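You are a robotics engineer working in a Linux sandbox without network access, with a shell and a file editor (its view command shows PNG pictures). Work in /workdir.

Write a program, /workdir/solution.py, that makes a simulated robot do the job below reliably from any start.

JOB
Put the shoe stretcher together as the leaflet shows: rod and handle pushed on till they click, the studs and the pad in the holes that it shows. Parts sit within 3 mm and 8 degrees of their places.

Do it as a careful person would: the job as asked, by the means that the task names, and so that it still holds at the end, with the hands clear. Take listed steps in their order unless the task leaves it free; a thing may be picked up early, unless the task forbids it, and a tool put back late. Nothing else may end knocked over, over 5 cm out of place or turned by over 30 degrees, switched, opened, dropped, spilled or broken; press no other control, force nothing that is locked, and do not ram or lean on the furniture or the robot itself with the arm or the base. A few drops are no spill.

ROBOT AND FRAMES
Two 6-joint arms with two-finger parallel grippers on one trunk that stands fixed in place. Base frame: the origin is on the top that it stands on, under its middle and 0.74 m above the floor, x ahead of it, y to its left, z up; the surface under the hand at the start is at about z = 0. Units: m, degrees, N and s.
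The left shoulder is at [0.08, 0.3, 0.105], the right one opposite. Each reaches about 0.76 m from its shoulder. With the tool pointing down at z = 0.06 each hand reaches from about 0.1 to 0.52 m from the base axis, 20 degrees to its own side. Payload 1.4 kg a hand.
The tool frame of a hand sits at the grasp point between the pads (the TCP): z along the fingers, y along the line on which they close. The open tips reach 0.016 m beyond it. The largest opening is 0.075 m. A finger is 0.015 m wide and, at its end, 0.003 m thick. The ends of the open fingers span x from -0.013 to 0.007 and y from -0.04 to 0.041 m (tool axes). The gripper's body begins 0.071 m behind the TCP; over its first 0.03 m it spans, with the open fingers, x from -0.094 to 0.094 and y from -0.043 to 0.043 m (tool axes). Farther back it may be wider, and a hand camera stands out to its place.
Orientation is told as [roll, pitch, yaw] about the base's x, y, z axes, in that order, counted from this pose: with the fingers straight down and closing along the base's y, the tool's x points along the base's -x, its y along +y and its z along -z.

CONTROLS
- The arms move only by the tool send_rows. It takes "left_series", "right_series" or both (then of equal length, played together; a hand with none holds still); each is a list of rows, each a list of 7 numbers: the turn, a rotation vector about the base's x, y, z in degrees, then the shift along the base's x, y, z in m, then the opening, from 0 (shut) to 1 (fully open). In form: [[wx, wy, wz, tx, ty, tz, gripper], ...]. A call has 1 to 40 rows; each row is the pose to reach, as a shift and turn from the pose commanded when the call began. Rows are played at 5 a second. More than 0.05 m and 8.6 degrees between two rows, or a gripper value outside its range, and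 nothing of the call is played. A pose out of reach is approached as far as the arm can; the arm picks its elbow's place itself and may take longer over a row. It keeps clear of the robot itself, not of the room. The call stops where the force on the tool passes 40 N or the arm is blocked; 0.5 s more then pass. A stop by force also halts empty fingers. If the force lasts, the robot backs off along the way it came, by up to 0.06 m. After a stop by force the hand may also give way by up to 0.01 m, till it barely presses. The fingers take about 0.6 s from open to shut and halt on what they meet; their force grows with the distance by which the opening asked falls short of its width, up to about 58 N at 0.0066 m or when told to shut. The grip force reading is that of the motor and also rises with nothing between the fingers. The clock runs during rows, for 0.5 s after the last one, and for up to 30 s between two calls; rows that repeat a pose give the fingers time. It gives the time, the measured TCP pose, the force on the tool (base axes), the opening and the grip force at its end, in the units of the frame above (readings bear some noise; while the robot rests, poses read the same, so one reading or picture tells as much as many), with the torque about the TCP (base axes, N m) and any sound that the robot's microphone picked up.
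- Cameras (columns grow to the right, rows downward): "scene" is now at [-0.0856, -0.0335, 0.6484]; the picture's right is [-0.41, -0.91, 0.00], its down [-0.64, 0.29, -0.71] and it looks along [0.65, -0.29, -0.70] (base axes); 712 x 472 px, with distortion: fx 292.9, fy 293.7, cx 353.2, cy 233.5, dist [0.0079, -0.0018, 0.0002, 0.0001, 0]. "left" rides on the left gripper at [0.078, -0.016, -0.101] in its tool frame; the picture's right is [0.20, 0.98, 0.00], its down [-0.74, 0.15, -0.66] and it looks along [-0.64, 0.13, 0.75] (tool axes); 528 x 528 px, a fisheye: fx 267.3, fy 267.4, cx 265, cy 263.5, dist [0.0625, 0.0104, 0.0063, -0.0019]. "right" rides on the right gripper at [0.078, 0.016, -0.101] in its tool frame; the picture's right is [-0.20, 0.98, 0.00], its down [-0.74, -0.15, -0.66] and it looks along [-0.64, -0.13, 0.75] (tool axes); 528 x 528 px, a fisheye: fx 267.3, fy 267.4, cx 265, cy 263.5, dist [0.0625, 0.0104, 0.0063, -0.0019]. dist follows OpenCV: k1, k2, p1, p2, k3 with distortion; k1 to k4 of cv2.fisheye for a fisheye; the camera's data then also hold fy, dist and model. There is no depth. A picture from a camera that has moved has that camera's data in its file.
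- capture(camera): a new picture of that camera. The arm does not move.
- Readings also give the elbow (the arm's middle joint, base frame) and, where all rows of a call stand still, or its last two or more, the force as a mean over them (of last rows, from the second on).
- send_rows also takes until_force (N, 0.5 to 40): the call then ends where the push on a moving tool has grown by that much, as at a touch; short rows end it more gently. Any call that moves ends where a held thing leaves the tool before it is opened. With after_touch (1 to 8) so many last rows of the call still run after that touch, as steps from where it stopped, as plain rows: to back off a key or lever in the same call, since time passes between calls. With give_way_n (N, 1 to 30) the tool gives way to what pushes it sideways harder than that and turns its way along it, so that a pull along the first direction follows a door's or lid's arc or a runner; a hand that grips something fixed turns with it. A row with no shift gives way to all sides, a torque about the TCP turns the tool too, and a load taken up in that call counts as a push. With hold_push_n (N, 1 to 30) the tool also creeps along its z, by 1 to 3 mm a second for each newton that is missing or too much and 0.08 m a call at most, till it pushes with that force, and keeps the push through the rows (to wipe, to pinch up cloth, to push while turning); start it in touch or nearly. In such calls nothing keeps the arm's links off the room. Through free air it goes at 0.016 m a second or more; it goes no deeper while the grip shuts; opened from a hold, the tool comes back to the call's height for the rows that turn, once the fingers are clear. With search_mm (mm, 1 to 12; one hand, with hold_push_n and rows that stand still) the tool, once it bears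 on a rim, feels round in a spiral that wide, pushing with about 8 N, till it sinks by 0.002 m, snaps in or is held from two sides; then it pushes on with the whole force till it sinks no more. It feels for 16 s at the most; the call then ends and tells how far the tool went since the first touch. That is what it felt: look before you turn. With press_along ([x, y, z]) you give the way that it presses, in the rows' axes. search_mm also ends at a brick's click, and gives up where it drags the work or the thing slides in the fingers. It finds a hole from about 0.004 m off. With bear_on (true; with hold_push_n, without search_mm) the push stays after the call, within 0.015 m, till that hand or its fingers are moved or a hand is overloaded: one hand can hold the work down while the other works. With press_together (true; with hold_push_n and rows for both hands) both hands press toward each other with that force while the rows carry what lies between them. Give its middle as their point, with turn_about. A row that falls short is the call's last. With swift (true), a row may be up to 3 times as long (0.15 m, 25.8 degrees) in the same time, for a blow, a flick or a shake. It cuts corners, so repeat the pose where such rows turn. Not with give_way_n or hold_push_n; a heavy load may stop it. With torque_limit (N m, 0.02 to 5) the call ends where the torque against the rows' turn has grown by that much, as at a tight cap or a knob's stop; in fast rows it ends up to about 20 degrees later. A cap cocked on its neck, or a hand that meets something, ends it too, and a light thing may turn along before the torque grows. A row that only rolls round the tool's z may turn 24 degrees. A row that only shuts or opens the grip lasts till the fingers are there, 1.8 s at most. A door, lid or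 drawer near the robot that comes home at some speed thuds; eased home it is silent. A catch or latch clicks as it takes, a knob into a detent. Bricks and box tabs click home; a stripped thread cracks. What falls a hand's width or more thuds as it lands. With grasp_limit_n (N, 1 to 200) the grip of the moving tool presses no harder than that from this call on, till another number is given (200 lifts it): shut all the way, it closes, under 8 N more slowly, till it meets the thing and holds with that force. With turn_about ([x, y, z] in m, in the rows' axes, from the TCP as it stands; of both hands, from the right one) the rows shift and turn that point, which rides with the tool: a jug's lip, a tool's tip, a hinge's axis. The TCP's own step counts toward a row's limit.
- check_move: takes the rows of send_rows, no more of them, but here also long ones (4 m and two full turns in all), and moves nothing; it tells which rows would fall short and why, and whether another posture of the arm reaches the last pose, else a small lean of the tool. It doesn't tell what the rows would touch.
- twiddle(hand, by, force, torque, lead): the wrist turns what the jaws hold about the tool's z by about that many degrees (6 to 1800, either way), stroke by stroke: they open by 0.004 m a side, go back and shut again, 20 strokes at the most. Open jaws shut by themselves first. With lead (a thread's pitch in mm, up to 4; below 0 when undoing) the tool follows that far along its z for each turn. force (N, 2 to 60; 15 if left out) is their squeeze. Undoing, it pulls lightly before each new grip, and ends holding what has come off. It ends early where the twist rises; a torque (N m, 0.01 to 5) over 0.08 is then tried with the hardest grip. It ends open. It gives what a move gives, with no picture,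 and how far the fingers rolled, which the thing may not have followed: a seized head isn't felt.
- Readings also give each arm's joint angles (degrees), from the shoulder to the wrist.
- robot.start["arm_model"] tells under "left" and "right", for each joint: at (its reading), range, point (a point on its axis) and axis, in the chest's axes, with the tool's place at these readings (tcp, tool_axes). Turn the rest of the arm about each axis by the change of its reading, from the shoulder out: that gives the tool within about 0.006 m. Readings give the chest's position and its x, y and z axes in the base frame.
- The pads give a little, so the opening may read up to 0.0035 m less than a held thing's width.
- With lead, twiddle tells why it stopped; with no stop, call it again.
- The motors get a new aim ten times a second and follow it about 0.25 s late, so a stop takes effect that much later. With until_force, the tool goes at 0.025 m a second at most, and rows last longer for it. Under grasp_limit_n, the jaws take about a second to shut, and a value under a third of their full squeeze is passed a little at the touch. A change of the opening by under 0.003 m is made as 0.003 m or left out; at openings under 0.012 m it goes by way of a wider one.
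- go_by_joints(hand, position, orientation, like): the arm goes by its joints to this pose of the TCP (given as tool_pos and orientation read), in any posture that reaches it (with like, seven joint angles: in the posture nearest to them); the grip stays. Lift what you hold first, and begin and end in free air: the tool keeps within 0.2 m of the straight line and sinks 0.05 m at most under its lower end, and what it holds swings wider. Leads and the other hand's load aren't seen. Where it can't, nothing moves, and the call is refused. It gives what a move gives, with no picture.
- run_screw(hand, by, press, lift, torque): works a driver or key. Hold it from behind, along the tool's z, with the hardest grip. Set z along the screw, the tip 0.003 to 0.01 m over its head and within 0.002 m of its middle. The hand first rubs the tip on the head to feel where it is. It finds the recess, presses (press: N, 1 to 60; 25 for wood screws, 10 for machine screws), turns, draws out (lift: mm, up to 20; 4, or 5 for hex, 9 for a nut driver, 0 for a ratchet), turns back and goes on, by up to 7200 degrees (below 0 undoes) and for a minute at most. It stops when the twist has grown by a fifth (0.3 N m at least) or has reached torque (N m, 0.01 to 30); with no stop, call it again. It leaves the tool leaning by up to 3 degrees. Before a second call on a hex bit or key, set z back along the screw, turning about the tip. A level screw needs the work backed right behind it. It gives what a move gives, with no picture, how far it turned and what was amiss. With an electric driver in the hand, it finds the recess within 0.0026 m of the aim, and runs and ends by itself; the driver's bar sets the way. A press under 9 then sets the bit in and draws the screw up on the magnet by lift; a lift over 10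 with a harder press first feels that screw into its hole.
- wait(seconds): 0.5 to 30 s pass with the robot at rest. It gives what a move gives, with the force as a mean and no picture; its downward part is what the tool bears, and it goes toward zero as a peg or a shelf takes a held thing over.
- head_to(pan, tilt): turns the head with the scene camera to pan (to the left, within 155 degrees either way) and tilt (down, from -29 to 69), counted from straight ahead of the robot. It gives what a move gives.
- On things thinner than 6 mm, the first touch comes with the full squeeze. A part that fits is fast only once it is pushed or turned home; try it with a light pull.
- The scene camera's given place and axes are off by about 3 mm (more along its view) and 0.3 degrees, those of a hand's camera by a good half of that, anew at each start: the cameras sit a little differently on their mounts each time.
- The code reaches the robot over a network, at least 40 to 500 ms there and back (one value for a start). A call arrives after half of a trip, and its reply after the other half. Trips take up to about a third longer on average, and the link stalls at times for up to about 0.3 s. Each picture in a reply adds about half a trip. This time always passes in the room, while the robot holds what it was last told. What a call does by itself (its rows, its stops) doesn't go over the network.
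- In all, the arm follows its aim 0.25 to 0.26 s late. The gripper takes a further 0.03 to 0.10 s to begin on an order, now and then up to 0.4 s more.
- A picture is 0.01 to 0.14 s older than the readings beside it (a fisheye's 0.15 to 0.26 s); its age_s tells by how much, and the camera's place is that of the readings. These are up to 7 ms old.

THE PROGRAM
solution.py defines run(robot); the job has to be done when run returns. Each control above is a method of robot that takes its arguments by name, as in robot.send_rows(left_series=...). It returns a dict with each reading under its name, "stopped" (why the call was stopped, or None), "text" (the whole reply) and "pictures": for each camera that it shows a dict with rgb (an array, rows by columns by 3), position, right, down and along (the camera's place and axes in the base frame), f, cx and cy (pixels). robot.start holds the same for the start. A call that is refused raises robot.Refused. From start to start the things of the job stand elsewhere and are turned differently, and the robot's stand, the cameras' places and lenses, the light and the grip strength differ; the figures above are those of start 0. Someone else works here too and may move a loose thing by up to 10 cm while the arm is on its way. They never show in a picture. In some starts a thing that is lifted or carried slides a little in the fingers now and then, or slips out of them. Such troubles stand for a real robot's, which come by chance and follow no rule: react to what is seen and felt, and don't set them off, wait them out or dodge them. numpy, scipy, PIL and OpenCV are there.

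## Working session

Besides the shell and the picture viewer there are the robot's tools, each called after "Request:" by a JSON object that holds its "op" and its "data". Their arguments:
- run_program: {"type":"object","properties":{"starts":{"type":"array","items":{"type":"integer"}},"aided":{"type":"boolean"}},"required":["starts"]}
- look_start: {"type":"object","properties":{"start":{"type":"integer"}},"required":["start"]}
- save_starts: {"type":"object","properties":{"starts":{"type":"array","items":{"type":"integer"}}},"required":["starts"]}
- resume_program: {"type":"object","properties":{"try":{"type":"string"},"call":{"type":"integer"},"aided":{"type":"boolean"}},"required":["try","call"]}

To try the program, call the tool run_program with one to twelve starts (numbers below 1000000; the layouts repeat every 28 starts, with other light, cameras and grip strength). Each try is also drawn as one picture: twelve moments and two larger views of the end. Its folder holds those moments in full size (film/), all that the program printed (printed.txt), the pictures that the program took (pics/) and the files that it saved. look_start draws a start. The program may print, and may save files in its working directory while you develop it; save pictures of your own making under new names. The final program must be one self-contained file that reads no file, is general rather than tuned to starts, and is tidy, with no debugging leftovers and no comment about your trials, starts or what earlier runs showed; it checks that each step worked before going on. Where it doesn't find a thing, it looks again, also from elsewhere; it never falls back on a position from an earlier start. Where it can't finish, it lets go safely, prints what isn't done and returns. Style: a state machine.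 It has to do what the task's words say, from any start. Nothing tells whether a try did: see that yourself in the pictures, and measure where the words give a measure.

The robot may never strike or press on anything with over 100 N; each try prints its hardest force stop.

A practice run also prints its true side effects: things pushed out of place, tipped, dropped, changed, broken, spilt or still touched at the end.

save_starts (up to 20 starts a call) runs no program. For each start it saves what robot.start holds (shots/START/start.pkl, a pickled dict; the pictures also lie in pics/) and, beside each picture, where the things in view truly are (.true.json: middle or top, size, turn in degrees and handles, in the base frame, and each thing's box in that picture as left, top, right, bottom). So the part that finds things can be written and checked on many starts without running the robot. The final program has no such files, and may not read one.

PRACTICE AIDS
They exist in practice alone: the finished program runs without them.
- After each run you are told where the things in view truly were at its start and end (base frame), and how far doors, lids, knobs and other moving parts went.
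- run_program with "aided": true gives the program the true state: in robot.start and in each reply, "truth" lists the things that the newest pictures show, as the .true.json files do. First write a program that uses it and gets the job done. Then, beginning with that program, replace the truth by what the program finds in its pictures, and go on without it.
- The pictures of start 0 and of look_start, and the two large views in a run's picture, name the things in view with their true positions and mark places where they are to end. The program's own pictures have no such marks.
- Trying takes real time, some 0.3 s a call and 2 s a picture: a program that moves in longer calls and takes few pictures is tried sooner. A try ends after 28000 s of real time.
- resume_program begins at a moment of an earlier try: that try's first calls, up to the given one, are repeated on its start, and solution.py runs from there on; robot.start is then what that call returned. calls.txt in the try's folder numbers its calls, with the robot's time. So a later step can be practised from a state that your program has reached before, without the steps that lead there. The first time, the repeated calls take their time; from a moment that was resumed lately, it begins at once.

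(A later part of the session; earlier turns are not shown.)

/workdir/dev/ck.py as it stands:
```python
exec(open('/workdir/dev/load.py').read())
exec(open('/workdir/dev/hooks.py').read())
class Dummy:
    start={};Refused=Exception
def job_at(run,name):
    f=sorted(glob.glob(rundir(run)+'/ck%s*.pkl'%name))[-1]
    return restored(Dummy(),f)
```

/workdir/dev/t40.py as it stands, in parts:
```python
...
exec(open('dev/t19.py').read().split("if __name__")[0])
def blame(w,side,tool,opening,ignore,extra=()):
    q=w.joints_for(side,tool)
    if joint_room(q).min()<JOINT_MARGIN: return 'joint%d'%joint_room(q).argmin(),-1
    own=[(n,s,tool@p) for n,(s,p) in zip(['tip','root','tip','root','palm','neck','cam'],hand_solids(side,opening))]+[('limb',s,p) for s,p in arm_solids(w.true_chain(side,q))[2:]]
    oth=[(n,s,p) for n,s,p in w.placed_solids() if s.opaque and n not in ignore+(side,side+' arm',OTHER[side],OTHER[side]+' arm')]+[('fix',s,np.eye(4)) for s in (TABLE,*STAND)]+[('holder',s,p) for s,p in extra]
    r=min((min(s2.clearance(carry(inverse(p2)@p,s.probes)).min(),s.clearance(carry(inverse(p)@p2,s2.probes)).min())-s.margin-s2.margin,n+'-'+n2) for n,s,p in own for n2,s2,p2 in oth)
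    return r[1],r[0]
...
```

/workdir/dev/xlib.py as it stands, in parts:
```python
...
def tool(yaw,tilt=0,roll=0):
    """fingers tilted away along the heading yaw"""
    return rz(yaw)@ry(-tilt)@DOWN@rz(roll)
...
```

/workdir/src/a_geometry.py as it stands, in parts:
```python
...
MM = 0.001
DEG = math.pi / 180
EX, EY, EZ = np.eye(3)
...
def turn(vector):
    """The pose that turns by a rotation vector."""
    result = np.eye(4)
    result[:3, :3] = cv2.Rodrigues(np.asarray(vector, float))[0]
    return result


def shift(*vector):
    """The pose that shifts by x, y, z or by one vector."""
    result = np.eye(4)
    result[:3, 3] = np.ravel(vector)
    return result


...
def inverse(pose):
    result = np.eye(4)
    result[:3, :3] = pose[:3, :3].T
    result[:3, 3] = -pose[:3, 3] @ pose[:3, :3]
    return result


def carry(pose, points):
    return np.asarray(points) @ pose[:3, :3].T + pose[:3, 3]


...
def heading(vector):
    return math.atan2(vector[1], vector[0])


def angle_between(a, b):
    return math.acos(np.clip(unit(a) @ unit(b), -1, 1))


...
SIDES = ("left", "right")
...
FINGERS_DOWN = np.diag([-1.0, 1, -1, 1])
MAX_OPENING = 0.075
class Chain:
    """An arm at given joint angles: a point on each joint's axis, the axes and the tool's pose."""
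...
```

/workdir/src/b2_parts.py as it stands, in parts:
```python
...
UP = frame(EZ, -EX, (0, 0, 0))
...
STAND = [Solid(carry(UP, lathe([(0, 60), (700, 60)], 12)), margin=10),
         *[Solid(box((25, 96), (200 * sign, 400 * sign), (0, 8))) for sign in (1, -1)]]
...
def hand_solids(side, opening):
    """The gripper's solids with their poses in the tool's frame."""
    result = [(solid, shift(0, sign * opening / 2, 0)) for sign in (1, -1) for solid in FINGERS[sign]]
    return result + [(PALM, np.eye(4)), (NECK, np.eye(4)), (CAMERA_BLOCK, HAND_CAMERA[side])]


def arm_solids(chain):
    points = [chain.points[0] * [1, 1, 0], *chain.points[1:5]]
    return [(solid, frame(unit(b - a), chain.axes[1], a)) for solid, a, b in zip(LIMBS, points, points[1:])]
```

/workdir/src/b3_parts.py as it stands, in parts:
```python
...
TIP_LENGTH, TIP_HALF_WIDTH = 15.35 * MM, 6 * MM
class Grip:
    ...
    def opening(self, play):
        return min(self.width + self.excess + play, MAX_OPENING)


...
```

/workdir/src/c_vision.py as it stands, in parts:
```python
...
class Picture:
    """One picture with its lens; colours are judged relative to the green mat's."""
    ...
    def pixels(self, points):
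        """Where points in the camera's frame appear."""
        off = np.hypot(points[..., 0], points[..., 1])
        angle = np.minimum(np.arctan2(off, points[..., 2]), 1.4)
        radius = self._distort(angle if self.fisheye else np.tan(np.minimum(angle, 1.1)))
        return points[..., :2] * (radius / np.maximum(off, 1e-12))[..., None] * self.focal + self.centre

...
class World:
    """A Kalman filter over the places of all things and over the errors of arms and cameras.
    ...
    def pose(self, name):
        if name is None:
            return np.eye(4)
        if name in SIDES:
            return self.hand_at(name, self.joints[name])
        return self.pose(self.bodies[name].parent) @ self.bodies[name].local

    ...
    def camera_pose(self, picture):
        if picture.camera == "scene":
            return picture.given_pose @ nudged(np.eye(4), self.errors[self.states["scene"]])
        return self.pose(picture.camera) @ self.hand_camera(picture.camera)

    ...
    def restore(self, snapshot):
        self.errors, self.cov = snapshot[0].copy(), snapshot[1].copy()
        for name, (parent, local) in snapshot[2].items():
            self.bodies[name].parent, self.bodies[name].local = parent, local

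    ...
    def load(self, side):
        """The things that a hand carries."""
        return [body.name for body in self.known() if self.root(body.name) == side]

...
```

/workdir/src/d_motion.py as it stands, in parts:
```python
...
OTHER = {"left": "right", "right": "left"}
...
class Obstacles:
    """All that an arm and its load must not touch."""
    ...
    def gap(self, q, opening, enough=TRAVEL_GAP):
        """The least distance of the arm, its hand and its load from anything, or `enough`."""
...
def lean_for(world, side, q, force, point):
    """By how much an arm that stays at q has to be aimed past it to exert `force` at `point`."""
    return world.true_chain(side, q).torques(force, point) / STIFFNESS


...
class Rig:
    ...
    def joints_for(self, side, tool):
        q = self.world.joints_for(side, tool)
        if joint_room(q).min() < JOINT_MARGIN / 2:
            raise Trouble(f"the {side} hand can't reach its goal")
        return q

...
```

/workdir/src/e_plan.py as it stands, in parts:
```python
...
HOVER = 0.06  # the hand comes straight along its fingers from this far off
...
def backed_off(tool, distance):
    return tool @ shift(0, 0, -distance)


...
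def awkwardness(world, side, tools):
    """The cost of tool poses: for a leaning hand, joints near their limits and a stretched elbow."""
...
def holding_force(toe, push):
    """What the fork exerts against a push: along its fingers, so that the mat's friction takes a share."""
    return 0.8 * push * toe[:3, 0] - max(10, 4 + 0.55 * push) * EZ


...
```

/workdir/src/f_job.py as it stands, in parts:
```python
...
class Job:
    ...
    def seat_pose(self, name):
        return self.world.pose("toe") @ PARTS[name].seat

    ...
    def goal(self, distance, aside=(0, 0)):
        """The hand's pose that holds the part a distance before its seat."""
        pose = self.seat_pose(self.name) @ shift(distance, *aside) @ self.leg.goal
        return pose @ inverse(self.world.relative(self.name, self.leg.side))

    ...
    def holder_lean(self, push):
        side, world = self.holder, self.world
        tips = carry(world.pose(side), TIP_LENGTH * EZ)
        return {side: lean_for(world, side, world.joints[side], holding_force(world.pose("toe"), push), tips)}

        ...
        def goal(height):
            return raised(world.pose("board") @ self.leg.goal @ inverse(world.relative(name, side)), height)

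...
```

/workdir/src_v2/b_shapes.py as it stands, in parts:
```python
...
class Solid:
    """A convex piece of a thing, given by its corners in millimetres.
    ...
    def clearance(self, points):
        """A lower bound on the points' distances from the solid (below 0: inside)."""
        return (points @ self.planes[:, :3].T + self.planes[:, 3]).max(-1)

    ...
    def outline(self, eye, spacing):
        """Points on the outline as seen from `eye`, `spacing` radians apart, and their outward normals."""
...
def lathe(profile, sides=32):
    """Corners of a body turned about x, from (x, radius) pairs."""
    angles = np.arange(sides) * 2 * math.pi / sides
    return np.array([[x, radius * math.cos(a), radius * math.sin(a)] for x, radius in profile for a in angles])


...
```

View /workdir/runs/025_start4/film.png

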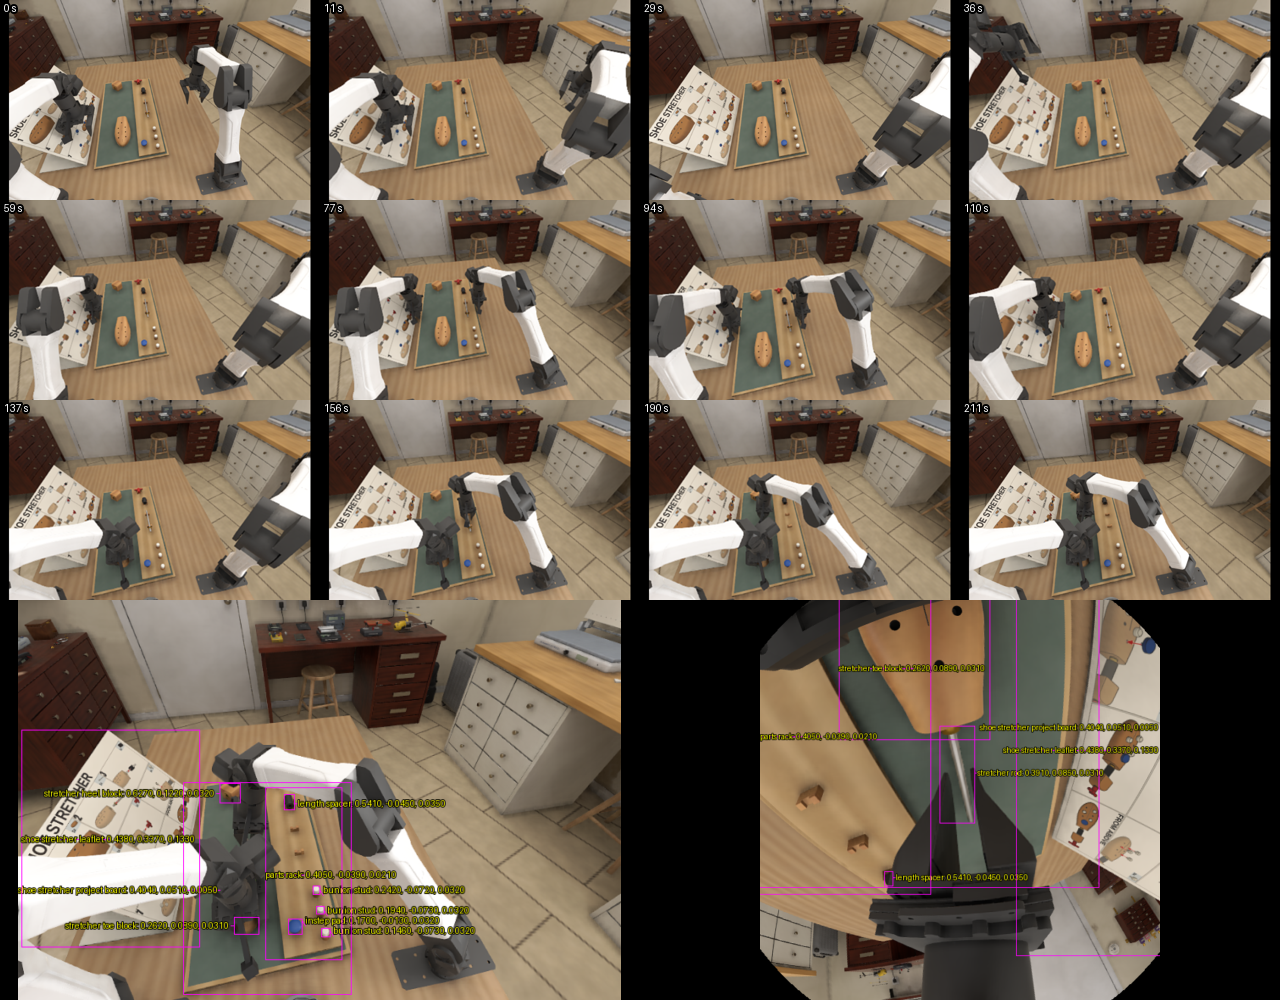

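```bash
cd /workdir && cat dev/load.py; cat > dev/t43.py <<'EOF'
import sys
exec(open('/workdir/dev/ck.py').read())
def own(side,q,opening):
    ch=Chain(side,q)
    return [(n,s,ch.tool@p) for n,(s,p) in zip(['tip','root','tip','root','palm','neck','cam'],hand_solids(side,opening))]+[('limb%d'%i,s,p) for i,(s,p) in enumerate(arm_solids(ch))][1:]
def gaps(ql,qr,ol,orr,k=3):
    r=sorted((min(s2.clearance(carry(inverse(p2)@p,s.probes)).min(),s.clearance(carry(inverse(p)@p2,s2.probes)).min()),n+'-'+n2) for n,s,p in own('left',ql,ol) for n2,s2,p2 in own('right',qr,orr))
    return ['%s %.0f'%(n,g/MM) for g,n in r[:k]]
if __name__=='__main__':
 for run,ck in (('25/4','090_SEAT'),('25/7','091_SEAT'),('25/20','058_SEAT'),('25/25','051_SEAT'),('25/13','049_SEAT'),('25/1','050_SEAT')):
    job,st=job_at(run,ck);w=job.world;rig=job.rig;side=job.leg.side
    seat=job.seat_pose('rod'); q=w.joints_for(side,job.goal(0))
    lean=lean_for(w,side,q,-seat[:3,0],seat[:3,3])
    f=job.fork
    print(run,'fork pitch %.0f'%(math.atan2(-f[0,2],-f[2,2])/DEG), 'flip',f[1,1]<0,'q',w.joints[job.holder]/DEG, 'grip',job.leg.grip.tool[:3,2])
    for F in (0,6,9,12,15,18,21,24,30):
        c={side:q+rig.bias[side]+F*lean, job.holder: rig.aim[job.holder]+rig.bias[job.holder]+job.holder_lean(F)[job.holder]}
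        print('  ',F,gaps(c['left'],c['right'],w.opening['left'],w.opening['right']))
EOF
python3 dev/t43.py
```

```text
import sys,glob,pickle,json,time,os
sys.path.insert(0,'/workdir/dev')
for _f in ['/workdir/src/%s.py'%f for f in ['a_geometry','b_shapes','b2_parts','b3_parts','c_vision','c2_search','d_motion','e_plan','e2_eyes','f_job']]: os.path.exists(_f) and exec(compile(open(_f).read(),_f,'exec'))
from common import pk,bgr,mont,lab,crop,get,rundir
from common import load as load_start
np.set_printoptions(suppress=True,linewidth=200,precision=2)
def overlay(w,pic,names=None,k=2,show=('rack',)):
    im=cv2.resize(np.ascontiguousarray(pic.raw[...,::-1].astype(np.uint8)),None,fx=k,fy=k,interpolation=cv2.INTER_CUBIC)
    cam=w.camera_pose(pic)
    for o in w.outlines(pic,names or [b.name for b in w.known()]+['left','right']):
        off,sure=w.measure(pic,o,np.zeros((len(o.points),len(w.cov))),2.5)
        for p,a,s in zip(pic.pixels(carry(inverse(cam),o.points)),off,sure):
            cv2.circle(im,tuple(int(round(v*k+(k-1)/2)) for v in p),1 if k>1 else 0,(0,255,0) if s>0 and abs(a)<1 else (0,255,255) if s>0 else (255,128,0) if s<0 else (0,0,255),-1)
    for n,so,P in w.placed_solids(pic.camera):
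        if so.colour is None and n in show:
            for p in pic.pixels(carry(inverse(cam)@P,so.outline(carry(inverse(P),cam[:3,3]),.008)[0])):cv2.circle(im,tuple(int(round(v*k+(k-1)/2)) for v in p),0,(255,0,255),-1)
    return im[::-1,::-1] if pic.fisheye else im

def seed(w,truth):
    b=get(truth,'board');w.place('board',None,shift(*b['centre'][:2],.009)@turn(EZ*b['yaw']*DEG),[0,0,.5*DEG,3*MM,3*MM,0])
    flat=[.1*DEG,.1*DEG,1*DEG,1*MM,1*MM,.1*MM]
    w.place('rack','board',shift(0,-.09,0),flat);w.place('toe','board',shift(-.069,.0405,.024),flat)
    h=get(truth,'heel');w.place('heel',None,shift(*h['centre'][:2],.033)@turn(EZ*h['yaw']*DEG)@shift(-.0275,0,0),[0]*6);w.attach('heel','board');w.place('heel','board',w.bodies['heel'].local,np.array(flat)*[1,1,2,2,2,1])
    s=[.5*DEG]*3+[1*MM,1*MM,.5*MM]
    w.place('rod','rack',shift(-.0865,-.009,.024),s);w.place('spacer','rack',shift(.115,-.009,.026),s);w.place('handle','rack',shift(.222,.015,.025),s)
    for i,u in enumerate((-.26,-.212,-.164)):w.place('stud%d'%(i+1),'rack',shift(u,-.03,.0235)@UP,s)
    w.place('pad','rack',shift(-.235,.03,.0235)@UP,s)
25/4 fork pitch -15 flip False q [-55.3  -1.8 128.   47.3 -10.7 -56.1] grip [ 0.2  0.  -1. ]
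   0 ['palm-cam 7', 'root-cam 12', 'limb3-cam 17']
   6 ['neck-cam -11', 'limb3-cam -4', 'palm-cam -4']
   9 ['neck-cam -27', 'limb3-cam -11', 'palm-cam 3']
   12 ['neck-cam -26', 'limb3-cam -16', 'palm-root 6']
   15 ['neck-cam -26', 'limb3-cam -23', 'palm-palm -12']
   18 ['limb3-cam -31', 'neck-cam -21', 'palm-palm -17']
   21 ['limb3-cam -28', 'root-neck -18', 'palm-neck -17']
   24 ['root-neck -27', 'limb3-cam -21', 'palm-neck -18']
   30 ['palm-limb3 -30', 'neck-neck -28', 'palm-neck -24']
25/7 fork pitch -30 flip False q [-63.6  -8.6 136.4  40.  -23.9 -54.2] grip [ 0.3  0.  -0.9]
   0 ['root-cam 15', 'palm-cam 19', 'root-cam 25']
   6 ['palm-cam -15', 'root-cam -0', 'neck-cam 4']
   9 ['palm-cam -17', 'neck-cam -8', 'root-cam -0']
   12 ['neck-cam -17', 'palm-cam -13', 'limb3-cam 2']
   15 ['neck-cam -19', 'limb3-cam -4', 'palm-cam 0']
   18 ['neck-cam -15', 'limb3-cam -10', 'palm-palm -1']
   21 ['limb3-cam -16', 'neck-cam -12', 'root-root -11']
   24 ['limb3-cam -23', 'palm-palm -16', 'root-palm -16']
   30 ['root-neck -29', 'palm-neck -23', 'limb3-cam -19']
25/20 fork pitch -15 flip False q [-55.   -1.5 127.8  48.5 -12.2 -54.6] grip [ 0.2  0.  -1. ]
   0 ['root-cam 13', 'palm-cam 14', 'limb3-cam 27']
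   6 ['palm-cam -4', 'limb3-cam 9', 'root-cam 10']
   9 ['palm-cam 0', 'limb3-cam 4', 'neck-cam 6']
   12 ['limb3-cam -1', 'neck-cam 3', 'palm-cam 7']
   15 ['limb3-cam -6', 'palm-palm -3', 'neck-cam 4']
   18 ['palm-palm -14', 'root-palm -13', 'root-root -12']
   21 ['palm-palm -17', 'root-palm -17', 'root-root -12']
   24 ['root-neck -17', 'palm-root -17', 'root-palm -17']
   30 ['root-neck -21', 'palm-neck -17', 'root-limb3 -16']
25/25 fork pitch -15 flip False q [-56.8  -1.  127.1  48.3 -14.3 -54.3] grip [ 0.2  0.  -1. ]
   0 ['root-cam 11', 'palm-cam 12', 'limb3-cam 29']
   6 ['palm-cam -8', 'neck-cam 3', 'limb3-cam 3']
   9 ['neck-cam -7', 'limb3-cam -2', 'palm-cam -1']
   12 ['neck-cam -14', 'limb3-cam -8', 'palm-cam 8']
   15 ['limb3-cam -14', 'neck-cam -11', 'palm-palm -3']
   18 ['limb3-cam -20', 'root-palm -14', 'palm-palm -14']
   21 ['limb3-cam -22', 'root-palm -17', 'palm-palm -16']
   24 ['root-neck -22', 'limb3-cam -21', 'palm-neck -18']
   30 ['root-neck -28', 'root-limb3 -25', 'palm-limb3 -20']
25/13 fork pitch -40 flip False q [-61.2  15.6 116.2  12.1  -8.8 -15.2] grip [ 0.2  0.  -1. ]
   0 ['root-cam 59', 'root-cam 61', 'tip-cam 70']
   6 ['root-cam 30', 'palm-cam 50', 'tip-cam 52']
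   9 ['root-cam 17', 'palm-cam 35', 'limb3-cam 46']
   12 ['root-cam 11', 'palm-cam 20', 'limb3-cam 37']
   15 ['root-cam 10', 'palm-cam 13', 'limb3-cam 33']
   18 ['palm-cam 9', 'root-cam 14', 'limb3-cam 30']
   21 ['palm-cam 8', 'tip-tip 14', 'tip-tip 21']
   24 ['root-root 11', 'root-tip 12', 'palm-cam 13']
   30 ['root-root -4', 'root-palm -1', 'palm-palm 5']
25/1 fork pitch -35 flip False q [-48.1   7.  123.5  12.6   2.8   2. ] grip [-0.2  0.  -1. ]
   0 ['root-cam 98', 'root-cam 98', 'tip-cam 106']
   6 ['root-cam 82', 'root-cam 82', 'tip-cam 89']
   9 ['root-cam 74', 'root-cam 74', 'palm-cam 77']
   12 ['palm-cam 62', 'tip-tip 65', 'tip-tip 65']
   15 ['tip-tip 47', 'tip-tip 47', 'tip-tip 48']
   18 ['tip-tip 31', 'tip-tip 31', 'tip-tip 34']
   21 ['tip-tip 16', 'tip-tip 20', 'root-tip 26']
   24 ['tip-tip 6', 'root-tip 11', 'tip-tip 14']
   30 ['root-tip -6', 'root-root -5', 'tip-tip -3']
```

```bash
cd /workdir && cat > dev/t44.py <<'EOF'
exec(open('/workdir/dev/t43.py').read().split("if __name__")[0])
exec(open('/workdir/dev/t40.py').read().split("if __name__")[0].split('\n',2)[2])
for run,ck in (('25/4','049_PLAN'),('25/20','015_PLAN'),('25/7','057_PLAN')):
  job,st=job_at(run,ck);w=job.world;toe=w.pose('toe')
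  print(run,toe[:3,3],heading(toe[:3,0])/DEG)
  for side in SIDES:
    ob=Obstacles(w, side, (OTHER[side], OTHER[side] + " arm"))
    for pitch in np.arange(-65,-10,10)*DEG:
      for flip in (0,1):
        f=shift(-0.139, 0, TIP_HALF_WIDTH * math.sin(abs(pitch)) - 0.020) @ turn(pitch * EY) @ FINGERS_DOWN @ turn(flip * math.pi * EZ) @ shift(0, 0, -TIP_LENGTH)
        tools=np.array([toe@f,backed_off(toe@f,HOVER)])
        a=awkwardness(w,side,tools)
        if flip and not np.isfinite(a.max()): continue
        q=w.joints_for(side,tools[0]);l=lean_for(w, side, q, holding_force(toe, 30), carry(tools[0], TIP_LENGTH * EZ))
        print('  ',side,'%.0f'%(pitch/DEG),flip,a,'q',np.round(q/DEG),'lean',np.round(l/DEG),['%s %.0f'%(a,b/MM) for a,b in [blame(w,side,t,MAX_OPENING,()) for t in tools]],'%.0f'%(ob.gap(q,MAX_OPENING)/MM))
EOF
python3 dev/t44.py
```

```text
Traceback (most recent call last):
  File "/workdir/dev/t44.py", line 2, in <module>
    exec(open('/workdir/dev/t40.py').read().split("if __name__")[0].split('\n',2)[2])
         ~~~~~~~~~~~~~~~~~~~~~~~~~~~~~~~~~~~~~~~~~~~~~~~~~~~~~~~~~~~~~~~~~~~~~~~~^^^
IndexError: list index out of range
```

```bash
cd /workdir && python3 - <<'EOF'
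t=open('dev/t40.py').read()
b=t[t.index('def blame'):t.index("if __name__=='__main__'")]
open('dev/blame.py','w').write(b)
s=open('dev/t44.py').read().split('\n')
s[1]="exec(open('/workdir/dev/blame.py').read())"
open('dev/t44.py','w').write('\n'.join(s))
EOF
python3 dev/t44.py
```

```text
25/4 [0.3 0.1 0. ] 0.9891056137008114
   left -65 0 [inf inf] q [-91.   2. 141.  44. -64. -96.] lean [ 4.  3.  3. -0.  0.  0.] ['limb-fix -42', 'joint5 -1000'] -42
   left -55 0 [1.5 1.1] q [-85.  -5. 141.  40. -54. -84.] lean [ 4.  3.  3.  0. -6.  0.] ['limb-fix -15', 'limb-fix -58'] -15
   left -55 1 [1.6 1.2] q [-99.  14. 143.  38. -53.  73.] lean [ 4.  3.  3. -2. 10.  0.] ['limb-fix -60', 'limb-fix -66'] -60
   left -45 0 [1.1 0.7] q [-78.  -8. 139.  40. -44. -76.] lean [  4.   3.   3.  -2. -11.  -0.] ['cam-fix -9', 'limb-fix -31'] -9
   left -45 1 [1.3 0.9] q [-95.   6. 143.  39. -44.  81.] lean [ 4.  3.  3.  0.  4. -0.] ['limb-fix -45', 'limb-fix -66'] -45
   left -35 0 [0.7 0.4] q [-71.  -8. 136.  42. -33. -69.] lean [  4.   3.   2.  -6. -16.  -0.] ['cam-fix -5', 'cam-fix -19'] -5
   left -35 1 [1.  0.5] q [-90.  -1. 142.  41. -34.  89.] lean [ 4.  3.  3.  1. -1. -0.] ['limb-fix -31', 'limb-fix -49'] -31
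   left -25 0 [0.3 0.2] q [-64.  -6. 132.  45. -22. -63.] lean [  4.   3.   1. -11. -19.  -0.] ['cam-fix 3', 'cam-fix -14'] 3
   left -25 1 [0.7 0.2] q [-83.  -5. 140.  44. -24.  96.] lean [ 4.  3.  3. -1. -7. -0.] ['limb-fix -10', 'limb-fix -30'] -10
   left -15 0 [0.1 0.1] q [-57.  -2. 128.  48. -12. -58.] lean [  4.   3.   0. -18. -22.  -0.] ['tip-board 3', 'cam-fix 2'] 3
   left -15 1 [0.4 0.1] q [-76.  -6. 137.  48. -14. 103.] lean [  4.   3.   2.  -4. -13.  -0.] ['tip-board 3', 'limb-fix -7'] 3
   right -65 0 [inf 1.5] q [93. 34. 97. 51. 66. 92.] lean [-7.  5.  3. -1. -2.  0.] ['limb-fix -74', 'limb-fix -73'] -74
   right -55 0 [1. 1.] q [90. 30. 97. 49. 56. 85.] lean [-7.  5.  3. -0.  4.  0.] ['limb-fix -58', 'limb-fix -69'] -58
   right -55 1 [1. 1.] q [ 97.  41.  98.  48.  56. -82.] lean [ -7.   5.   3.  -1. -11.   0.] ['limb-fix -72', 'limb-fix -65'] -72
   right -45 0 [0.7 0.7] q [86. 28. 95. 49. 46. 80.] lean [-7.  5.  3. -1. 10. -0.] ['limb-fix -39', 'limb-fix -67'] -39
   right -45 1 [0.7 0.7] q [ 95.  36.  98.  47.  46. -87.] lean [-7.  5.  3. -0. -6. -0.] ['limb-fix -72', 'limb-fix -71'] -72
   right -35 0 [0.4 0.4] q [82. 28. 93. 51. 35. 76.] lean [-7.  5.  3. -4. 15. -0.] ['limb-fix -18', 'limb-fix -42'] -18
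   right -35 1 [0.4 0.4] q [ 92.  32.  98.  48.  36. -91.] lean [-7.  5.  3. -0.  0. -0.] ['limb-fix -71', 'limb-fix -70'] -71
   right -25 0 [0.2 0.2] q [77. 29. 89. 53. 25. 72.] lean [-7.  5.  2. -7. 19. -0.] ['tip-board 3', 'limb-fix -14'] 3
   right -25 1 [0.2 0.2] q [ 88.  30.  96.  51.  26. -95.] lean [-7.  5.  3. -1.  6. -0.] ['limb-fix -53', 'limb-fix -68'] -53
   right -15 0 [0.1 0.1] q [73. 31. 85. 57. 15. 69.] lean [ -7.   5.   2. -11.  23.  -0.] ['tip-board 3', 'limb-fix 15'] 3
   right -15 1 [0.1 0.1] q [ 84.  29.  93.  54.  16. -99.] lean [-7.  5.  3. -3. 11. -0.] ['limb-fix -33', 'limb-fix -43'] -33
25/20 [0.3 0.1 0. ] -0.04453856338298945
   left -65 0 [inf inf] q [-90.  -1. 145.  40. -66. -91.] lean [ 4.  3.  3.  0. -0.  0.] ['limb-fix -29', 'joint5 -1000'] -29
   left -55 0 [1.6 1.2] q [-84.  -7. 144.  38. -55. -80.] lean [ 4.  3.  3. -0. -6. -0.] ['limb-fix -6', 'limb-fix -47'] -6
   left -55 1 [1.7 1.3] q [-98.  12. 146.  36. -55.  76.] lean [ 4.  3.  2. -1. 10.  0.] ['limb-fix -49', 'limb-fix -65'] -49
   left -45 0 [1.2 0.8] q [-77. -10. 141.  39. -44. -73.] lean [  4.   3.   2.  -3. -11.  -0.] ['cam-fix -2', 'limb-fix -21'] -2
   left -45 1 [1.4 1. ] q [-94.   3. 146.  38. -46.  84.] lean [ 4.  3.  3. -0.  4. -0.] ['limb-fix -36', 'limb-fix -60'] -36
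   left -35 0 [0.7 0.4] q [-70. -10. 137.  42. -33. -66.] lean [  4.   3.   2.  -7. -16.  -0.] ['cam-fix 1', 'cam-fix -11'] 1
   left -35 1 [1.1 0.7] q [-89.  -3. 144.  41. -36.  91.] lean [ 4.  3.  3. -0. -2. -0.] ['limb-fix -22', 'limb-fix -40'] -22
   left -25 0 [0.4 0.2] q [-63.  -7. 133.  45. -22. -61.] lean [  4.   3.   1. -13. -19.  -0.] ['tip-board 3', 'cam-fix -6'] 3
   left -25 1 [0.7 0.3] q [-82.  -6. 142.  44. -26.  98.] lean [ 4.  3.  3. -2. -7. -0.] ['limb-fix -4', 'limb-fix -22'] -4
   left -15 0 [0.1 0.1] q [-56.  -2. 128.  49. -13. -56.] lean [  4.   3.   0. -19. -22.  -0.] ['tip-board 3', 'cam-fix 10'] 3
   left -15 1 [0.5 0.1] q [-75.  -7. 138.  49. -15. 105.] lean [  4.   3.   2.  -5. -13.  -0.] ['tip-board 3', 'limb-fix -2'] 3
   right -65 0 [inf 1.4] q [90. 34. 96. 54. 65. 88.] lean [-7.  5.  3. -0. -0.  0.] ['limb-fix -64', 'limb-fix -62'] -64
   right -55 0 [1. 1.] q [87. 31. 95. 52. 55. 82.] lean [-7.  5.  3. -0.  5.  0.] ['limb-fix -49', 'limb-fix -72'] -49
   right -55 1 [1. 1.] q [ 94.  41.  97.  51.  55. -85.] lean [ -7.   5.   3.  -1. -10.   0.] ['limb-fix -74', 'limb-fix -73'] -74
   right -45 0 [0.7 0.7] q [83. 29. 93. 53. 45. 77.] lean [-7.  5.  3. -2. 11. -0.] ['limb-fix -30', 'limb-fix -61'] -30
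   right -45 1 [0.7 0.7] q [ 92.  37.  97.  52.  45. -90.] lean [-7.  5.  3. -0. -5. -0.] ['limb-fix -71', 'limb-fix -63'] -71
   right -35 0 [0.4 0.4] q [79. 29. 91. 55. 34. 74.] lean [-7.  5.  3. -4. 16. -0.] ['limb-fix -9', 'limb-fix -33'] -9
   right -35 1 [0.4 0.4] q [ 89.  34.  96.  53.  35. -94.] lean [-7.  5.  3. -0.  1. -0.] ['limb-fix -60', 'limb-fix -70'] -60
   right -25 0 [0.2 0.2] q [74. 30. 87. 59. 24. 70.] lean [-7.  5.  2. -7. 21. -0.] ['tip-board 3', 'limb-fix -5'] 3
   right -25 1 [0.2 0.2] q [ 86.  31.  94.  56.  25. -97.] lean [-7.  5.  3. -1.  7. -0.] ['limb-fix -43', 'limb-fix -62'] -43
   right -15 0 [0.1 0.1] q [70. 33. 82. 63. 14. 67.] lean [ -7.   5.   2. -11.  24.  -0.] ['tip-board 3', 'limb-fix 21'] 3
   right -15 1 [0.1 0.1] q [  82.   31.   91.   59.   15. -101.] lean [-7.  5.  3. -3. 13. -0.] ['limb-fix -23', 'limb-fix -36'] -23
25/7 [0.3 0.1 0. ] -4.934699945390005
   left -65 0 [inf  2.] q [-89.  -7. 150.  28. -64. -75.] lean [ 3.  3.  3.  1. -0.  0.] ['cam-fix -26', 'limb-fix -53'] -26
   left -55 0 [1.8 1.3] q [-83. -11. 147.  30. -53. -68.] lean [ 3.  3.  3. -1. -6.  0.] ['limb-fix 1', 'limb-fix -25'] 1
   left -55 1 [1.9 1.5] q [-97.   8. 151.  28. -54.  87.] lean [ 3.  3.  2. -0. 10.  0.] ['limb-fix -30', 'limb-fix -51'] -30
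   left -45 0 [1.3 0.9] q [-76. -12. 144.  34. -41. -63.] lean [  3.   3.   2.  -4. -11.  -0.] ['tip-board 3', 'limb-fix -9'] 3
   left -45 1 [1.6 1.2] q [-93.   0. 150.  32. -44.  94.] lean [ 3.  3.  3.  0.  4. -0.] ['limb-fix -20', 'limb-fix -40'] -20
   left -35 0 [0.8 0.4] q [-68. -11. 139.  38. -30. -57.] lean [  3.   3.   1.  -9. -15.  -0.] ['tip-board 3', 'cam-fix 0'] 3
   left -35 1 [1.2 0.8] q [-87.  -6. 147.  37. -34. 100.] lean [ 3.  3.  3. -1. -2. -0.] ['limb-fix -12', 'limb-fix -24'] -12
   left -25 0 [0.4 0.2] q [-62.  -7. 134.  43. -20. -53.] lean [  3.   3.   1. -15. -18.  -0.] ['tip-board 3', 'cam-fix 6'] 3
   left -25 1 [0.8 0.4] q [-81.  -8. 144.  42. -23. 107.] lean [ 3.  3.  2. -3. -7. -0.] ['root-fix -1', 'limb-fix -14'] -1
   left -15 0 [0.1 0.1] q [-55.  -2. 128.  48. -11. -48.] lean [  3.   2.  -0. -22. -20.  -0.] ['tip-board 3', 'cam-fix 10'] 3
   left -15 1 [0.9 0.1] q [-74.  -8. 139.  47. -13. 113.] lean [  3.   3.   2.  -7. -12.  -0.] ['tip-board 3', 'root-fix -3'] 3
   right -65 0 [inf inf] q [ 92.  40.  88.  66.  66. 105.] lean [-7.  6.  3. -1. -1.  0.] ['limb-fix -67', 'joint5 -1000'] -67
   right -55 0 [1.  1.1] q [88. 35. 90. 60. 57. 96.] lean [-7.  6.  4.  0.  4.  0.] ['limb-fix -53', 'limb-fix -75'] -53
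   right -55 1 [1. 1.] q [ 96.  46.  90.  59.  55. -72.] lean [ -7.   5.   3.  -2. -11.   0.] ['limb-fix -74', 'limb-fix -74'] -74
   right -45 0 [0.7 0.7] q [85. 32. 90. 58. 47. 90.] lean [-7.  6.  3. -0. 10. -0.] ['limb-fix -33', 'limb-fix -63'] -33
   right -45 1 [0.7 0.7] q [ 93.  40.  91.  57.  46. -78.] lean [-7.  6.  3. -1. -5.  0.] ['limb-fix -70', 'limb-fix -65'] -70
   right -35 0 [0.4 0.4] q [81. 31. 89. 58. 36. 85.] lean [-7.  6.  3. -2. 16. -0.] ['limb-fix -13', 'limb-fix -36'] -13
   right -35 1 [0.4 0.4] q [ 91.  36.  92.  56.  36. -82.] lean [-7.  6.  4.  0.  0.  0.] ['limb-fix -65', 'limb-fix -72'] -65
   right -25 0 [0.2 0.2] q [76. 31. 86. 59. 26. 81.] lean [-7.  6.  3. -4. 20. -0.] ['tip-board 3', 'limb-fix -9'] 3
   right -25 1 [0.2 0.2] q [ 87.  33.  91.  57.  26. -87.] lean [-7.  6.  4.  0.  6.  0.] ['limb-fix -46', 'limb-fix -63'] -46
   right -15 0 [0.1 0.1] q [72. 32. 83. 61. 16. 77.] lean [-7.  5.  2. -8. 24. -0.] ['tip-board 3', 'limb-fix 18'] 3
   right -15 1 [0.1 0.1] q [ 84.  32.  90.  59.  16. -91.] lean [-7.  6.  3. -1. 12.  0.] ['limb-fix -27', 'limb-fix -37'] -27
```

```bash
cd /workdir && cat > dev/t45.py <<'EOF'
exec(open('/workdir/dev/load.py').read())
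c=[]
for f in glob.glob('runs/02[345]_start*/p*.pkl'):
    d=pickle.load(open(f,'rb'))
    if d['camera']=='scene': continue
    pic=Picture(d['camera'],d['reply']['pictures'][d['camera']])
    l=carry(inverse(pic.given_pose),np.array([0,0,0.08]))
    c.append((angle_between(l,EZ)/DEG+20*np.linalg.norm(l),f))
c.sort();ims=[];seen=set()
for a,f in c:
    if f.split('/')[1] in seen: continue
    seen.add(f.split('/')[1]);print(a,f)
    d=pickle.load(open(f,'rb'));pic=Picture(d['camera'],d['reply']['pictures'][d['camera']])
    im=np.ascontiguousarray(pic.raw[...,::-1].astype(np.uint8))
    cam=pic.given_pose
    for p in pic.pixels(carry(inverse(cam),STAND[0].outline(cam[:3,3],.02)[0])):cv2.circle(im,tuple(int(v) for v in p),1,(255,0,255),-1)
    ims.append(im[::-1,::-1])
    if len(ims)==6:break
cv2.imwrite('v/a.png',np.vstack([np.hstack(ims[:3]),np.hstack(ims[3:])]))
EOF
python3 dev/t45.py
```

```text
45.44079288419343 runs/025_start13/p104.pkl
47.35091028989925 runs/025_start1/p085.pkl
61.876413249777976 runs/023_start17/p078.pkl
77.71460962718065 runs/023_start13/p023.pkl
83.69692036292561 runs/024_start20/p003.pkl
84.90293740383999 runs/025_start20/p002.pkl
```

View /workdir/v/a.png

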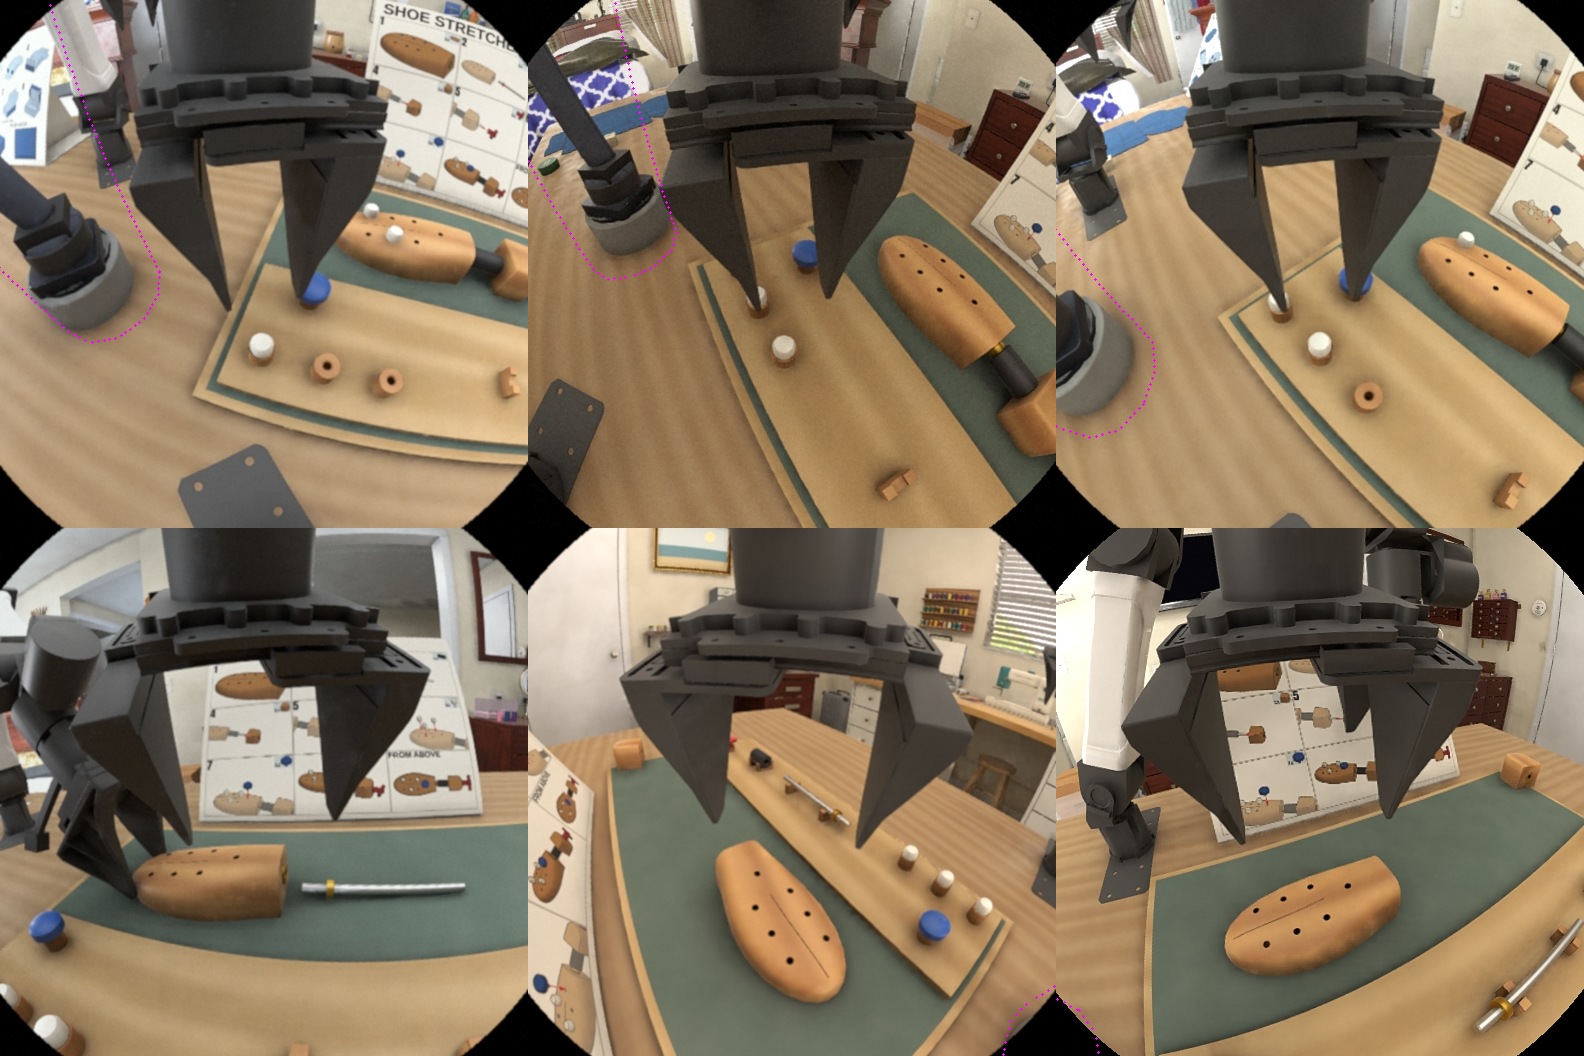

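```bash
cd /workdir && cat > dev/t46.py <<'EOF'
exec(open('/workdir/dev/load.py').read())
first=pickle.load(open('/workdir/shots/0/start.pkl','rb'))
def world_at(f):
    d=pickle.load(open(f,'rb'));w=World(first);w.restore(d['after']);w.joints=d['joints'];w.mount=d['mount']
    return w,Picture(d['camera'],d['reply']['pictures'][d['camera']])
if __name__=='__main__':
  ims=[]
  S=[Solid(carry(UP,lathe([(0,42),(30,42)],24))),Solid(carry(UP,lathe([(30,35),(85,35)],24))),Solid(carry(UP,lathe([(85,20),(600,20)],24)))]
  for f in ['runs/025_start13/p104.pkl','runs/025_start1/p085.pkl']:
    w,pic=world_at(f);cam=w.camera_pose(pic);print(cam[:3,3])
    im=cv2.resize(np.ascontiguousarray(pic.raw[...,::-1].astype(np.uint8)),None,fx=3,fy=3,interpolation=cv2.INTER_CUBIC)
    im=np.clip((im/255.)**.7*255,0,255).astype(np.uint8)
    for so in S:
        for p in pic.pixels(carry(inverse(cam),so.outline(cam[:3,3],.01)[0])):cv2.circle(im,tuple(int(v*3+1) for v in p),1,(255,0,255),-1)
    ims.append(im[::-1,::-1][:1100,:600])
  cv2.imwrite('v/a.png',np.hstack(ims))
EOF
python3 dev/t46.py
```

```text
[ 0.08 -0.21  0.21]
[ 0.24 -0.19  0.22]
```

View /workdir/v/a.png

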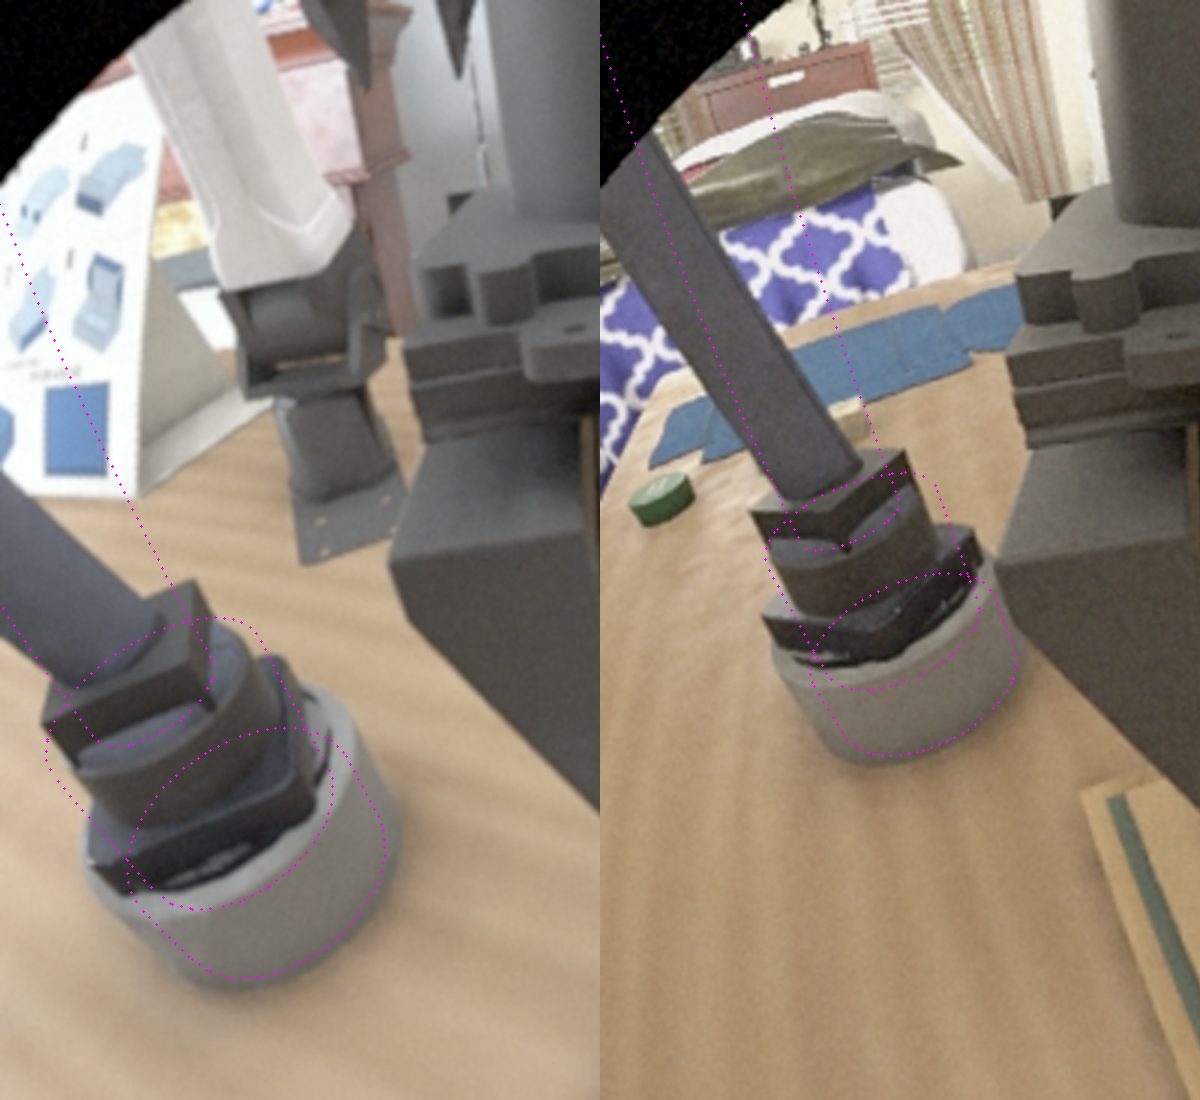

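```bash
cd /workdir && for r in 025_start13 025_start1 023_start17; do for p in rod handle; do echo "== $r $p"; awk -v p="^SEAT $p" '$0~p{c++} c==1{print} /^CHOOSE/{if(c==1)exit}' runs/$r/printed.txt | sed -e 's/ bias\[.*//' -e 's/ tilt.*//' -e 's/ l [0-9]*deg.*//' | cut -c1-150 | tail -11; done; done; grep -h final runs/025_start13/printed.txt | head -2
```

```text
== 025_start13 rod
   exert r 8deg [-1.6 -0.4 -0.2] F [ 7.  -0.3 -1.1]
   exert r 11deg [-1.5  0.  -0.1] F [10.   0.2 -1.7]
   [55] send_rows !! heard: snap
   exert r 13deg [-2.   0.2  0.3] F [13.8  0.4 -1.2]
   exert
  look 23 [57] r rod 0.91/82 | rod err[-0.7 1.6 -3.5] toe err[-1.5 0.5 -1. ] off[0.6 -0.6 -0.1]
LET_GO rod [call 57, 152 s, clock 130]
   [59] send_rows !! stopped in row 5 (left hand): the held thing left the tool; the commanded pose is now the measured one
CHECK rod [call 60, 159 s, clock 135]
  look 24 [61] r rod 0.98/108 | rod err[-2.1 2.2 -0.1] toe err[-2.2 1.5 0. ] off[-0.1 -0.1 -0.1]
CHOOSE rod [call 61, 160 s, clock 135]
== 025_start13 handle
   exert r 8deg [-1.5 -0.3  0.1] F [ 7.   0.1 -1.8]
   exert r 10deg [-1.4 -0.2 -0.2] F [10.9 -1.1 -0.6]
   exert r 13deg [-1.2 -0.3 -0.1] F [14.1 -0.6 -0.2]
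   [193] send_rows !! heard: snap
   exert r 16deg [-2.1 -0.2 -0. ] F [15.8  0.5 -0.9]
   exert
  look 80 [195] r spacer 0.42/33 handle 1.00/45 | handle err[-2.5 2.7 -0.3] toe err[-1.6 1.3 0. ] off[2.3 -1.1 -0.3]
LET_GO handle [call 195, 639 s, clock 399]
CHECK handle [call 197, 645 s, clock 403]
  look 81 [198] r spacer 0.48/27 handle 0.98/58 | handle err[-4. 2.7 0.3] toe err[-1. 2.8 0. ] off[0.3 -0.1 0.3]
CHOOSE handle [call 198, 646 s, clock 403]
== 025_start1 rod
   exert r 17deg [-1.3 -0.6 -0.3] F [17.3 -0.3 -1.3]
   exert r 19deg [-1.7 -0.2  0.4] F [21.5  0.4  0.2]
   [60] send_rows !! heard: snap
   exert r 21deg [-2.3  0.1  0.6] F [22.7 -0.2 -0.1]
   exert
  look 23 [62] r rod 0.88/86 | rod err[-1. 0.3 -6.2] toe err[-1.1 -1.4 -2. ] off[-0.1 -0.6 1.1]
LET_GO rod [call 62, 165 s, clock 142]
   [63] send_rows !! stopped in row 5 (left hand): the held thing left the tool; the commanded pose is now the measured one
CHECK rod [call 65, 172 s, clock 147]
  look 24 [66] r board 0.61/194 rod 0.91/125 | rod err[-1.5 -1.1 0.1] toe err[-1.4 -1. -0. ] off[-0.5 -0.1 0.1]
CHOOSE rod [call 66, 174 s, clock 147]
== 025_start1 handle
   exert r 11deg [-1.3  0.  -0. ] F [10.9  0.1 -0.2]
   exert r 14deg [-1.3 -0.   0.3] F [13.7 -0.8 -0.7]
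   exert r 17deg [-1.6 -0.9 -0.4] F [17.1  1.5 -0.5]
   [210] send_rows !! heard: snap
   exert r 20deg [-2.2  0.7 -0.5] F [18.5 -0.9 -0.6]
   exert
  look 83 [212] r spacer 0.52/61 | handle err[-2.9 -0.5 0.2] toe err[-2.5 -1.1 -0. ] off[2.2 -0.4 0.2]
LET_GO handle [call 212, 746 s, clock 464]
CHECK handle [call 214, 752 s, clock 468]
  look 84 [215] r spacer 0.67/52 handle 0.82/38 | handle err[-5.4 -1.2 0.4] toe err[-2.5 -0.4 -0. ] off[0.2 -0.1 0.4]
CHOOSE handle [call 215, 754 s, clock 468]
== 023_start17 rod
   exert r 7deg [-0.5 -0.4  0.1] F [ 4.6 -0.7 -2.2]
   exert r 9deg [-1.1 -0.5  0.2] F [ 7.4  0.5 -2.1]
   [57] send_rows !! heard: snap
   exert r 11deg [-1.9  0.1  0. ] F [ 9.2  0.6 -2.4]
   [58] send_rows !! stopped in row 7 (left hand): the held thing left the tool; the commanded pose is now the measured one
   exert
  look 25 [60] r rod 0.86/100 | rod err[0.3 0.1 -1.6] toe err[0.3 -0.7 -1. ] off[0.1 -0.2 1.8]
LET_GO rod [call 60, 145 s, clock 130]
CHECK rod [call 62, 150 s, clock 135]
  look 26 [63] r rod 0.71/86 | rod err[-0.6 -0.1 0.1] toe err[0. -0.7 -0. ] off[-0.5 0. 0.1]
CHOOSE rod [call 63, 151 s, clock 135]
== 023_start17 handle
   exert r 16deg [-1.2 -0.7 -0.3] F [18.4  0.6  0.6]
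   exert r 19deg [-1.4 -1.6  0.1] F [20.2 -0.3 -1.2]
   [159] send_rows !! heard: snap
   exert r 22deg [-1.6 -0.1  0.1] F [22.  -0.3  0.3]
   exert
  look 65 [161] r handle 1.00/82 | handle err[-2.5 0.1 0.3] toe err[0.1 1. -0. ] off[1.4 -0.2 0.3]
LET_GO handle [call 161, 495 s, clock 329]
   [162] send_rows !! stopped in row 2 (left hand): the held thing left the tool; the commanded pose is now the measured one
CHECK handle [call 164, 501 s, clock 334]
  look 66 [165] r handle 1.00/87 | handle err[-3.1 0.5 0.7] toe err[-1.3 0.9 -0. ] off[1.2 -0. 0.6]
CHOOSE handle [call 165, 502 s, clock 334]
   final {'rod': [-0.0003, -0.0002, -0.0001], 'spacer': [0.0018, -0.0002, -0.0005], 'heel': [0.0024, -0.0, 0.0007], 'handle': [0.0026, -0.0004, 0.0005], 'stud1': [0.0005, -0.0002, -0.0], 'stud2': [0.0005, -0.0004, -0.0002], 'stud3': [0.0006, 0.0001, 0.0001], 'pad': [0.0009, -0.0003, -0.0002]}
   final {'rod': [-0.0004, -0.0002, -0.0001], 'spacer': [0.0021, -0.0001, -0.0006], 'heel': [0.0021, 0.0, 0.0007], 'handle': [0.0026, -0.0001, 0.0007], 'stud1': [0.0006, -0.0002, -0.0], 'stud2': [0.0005, -0.0004, -0.0002], 'stud3': [0.0006, 0.0001, 0.0001], 'pad': [0.0011, -0.0004, -0.0001]}
```

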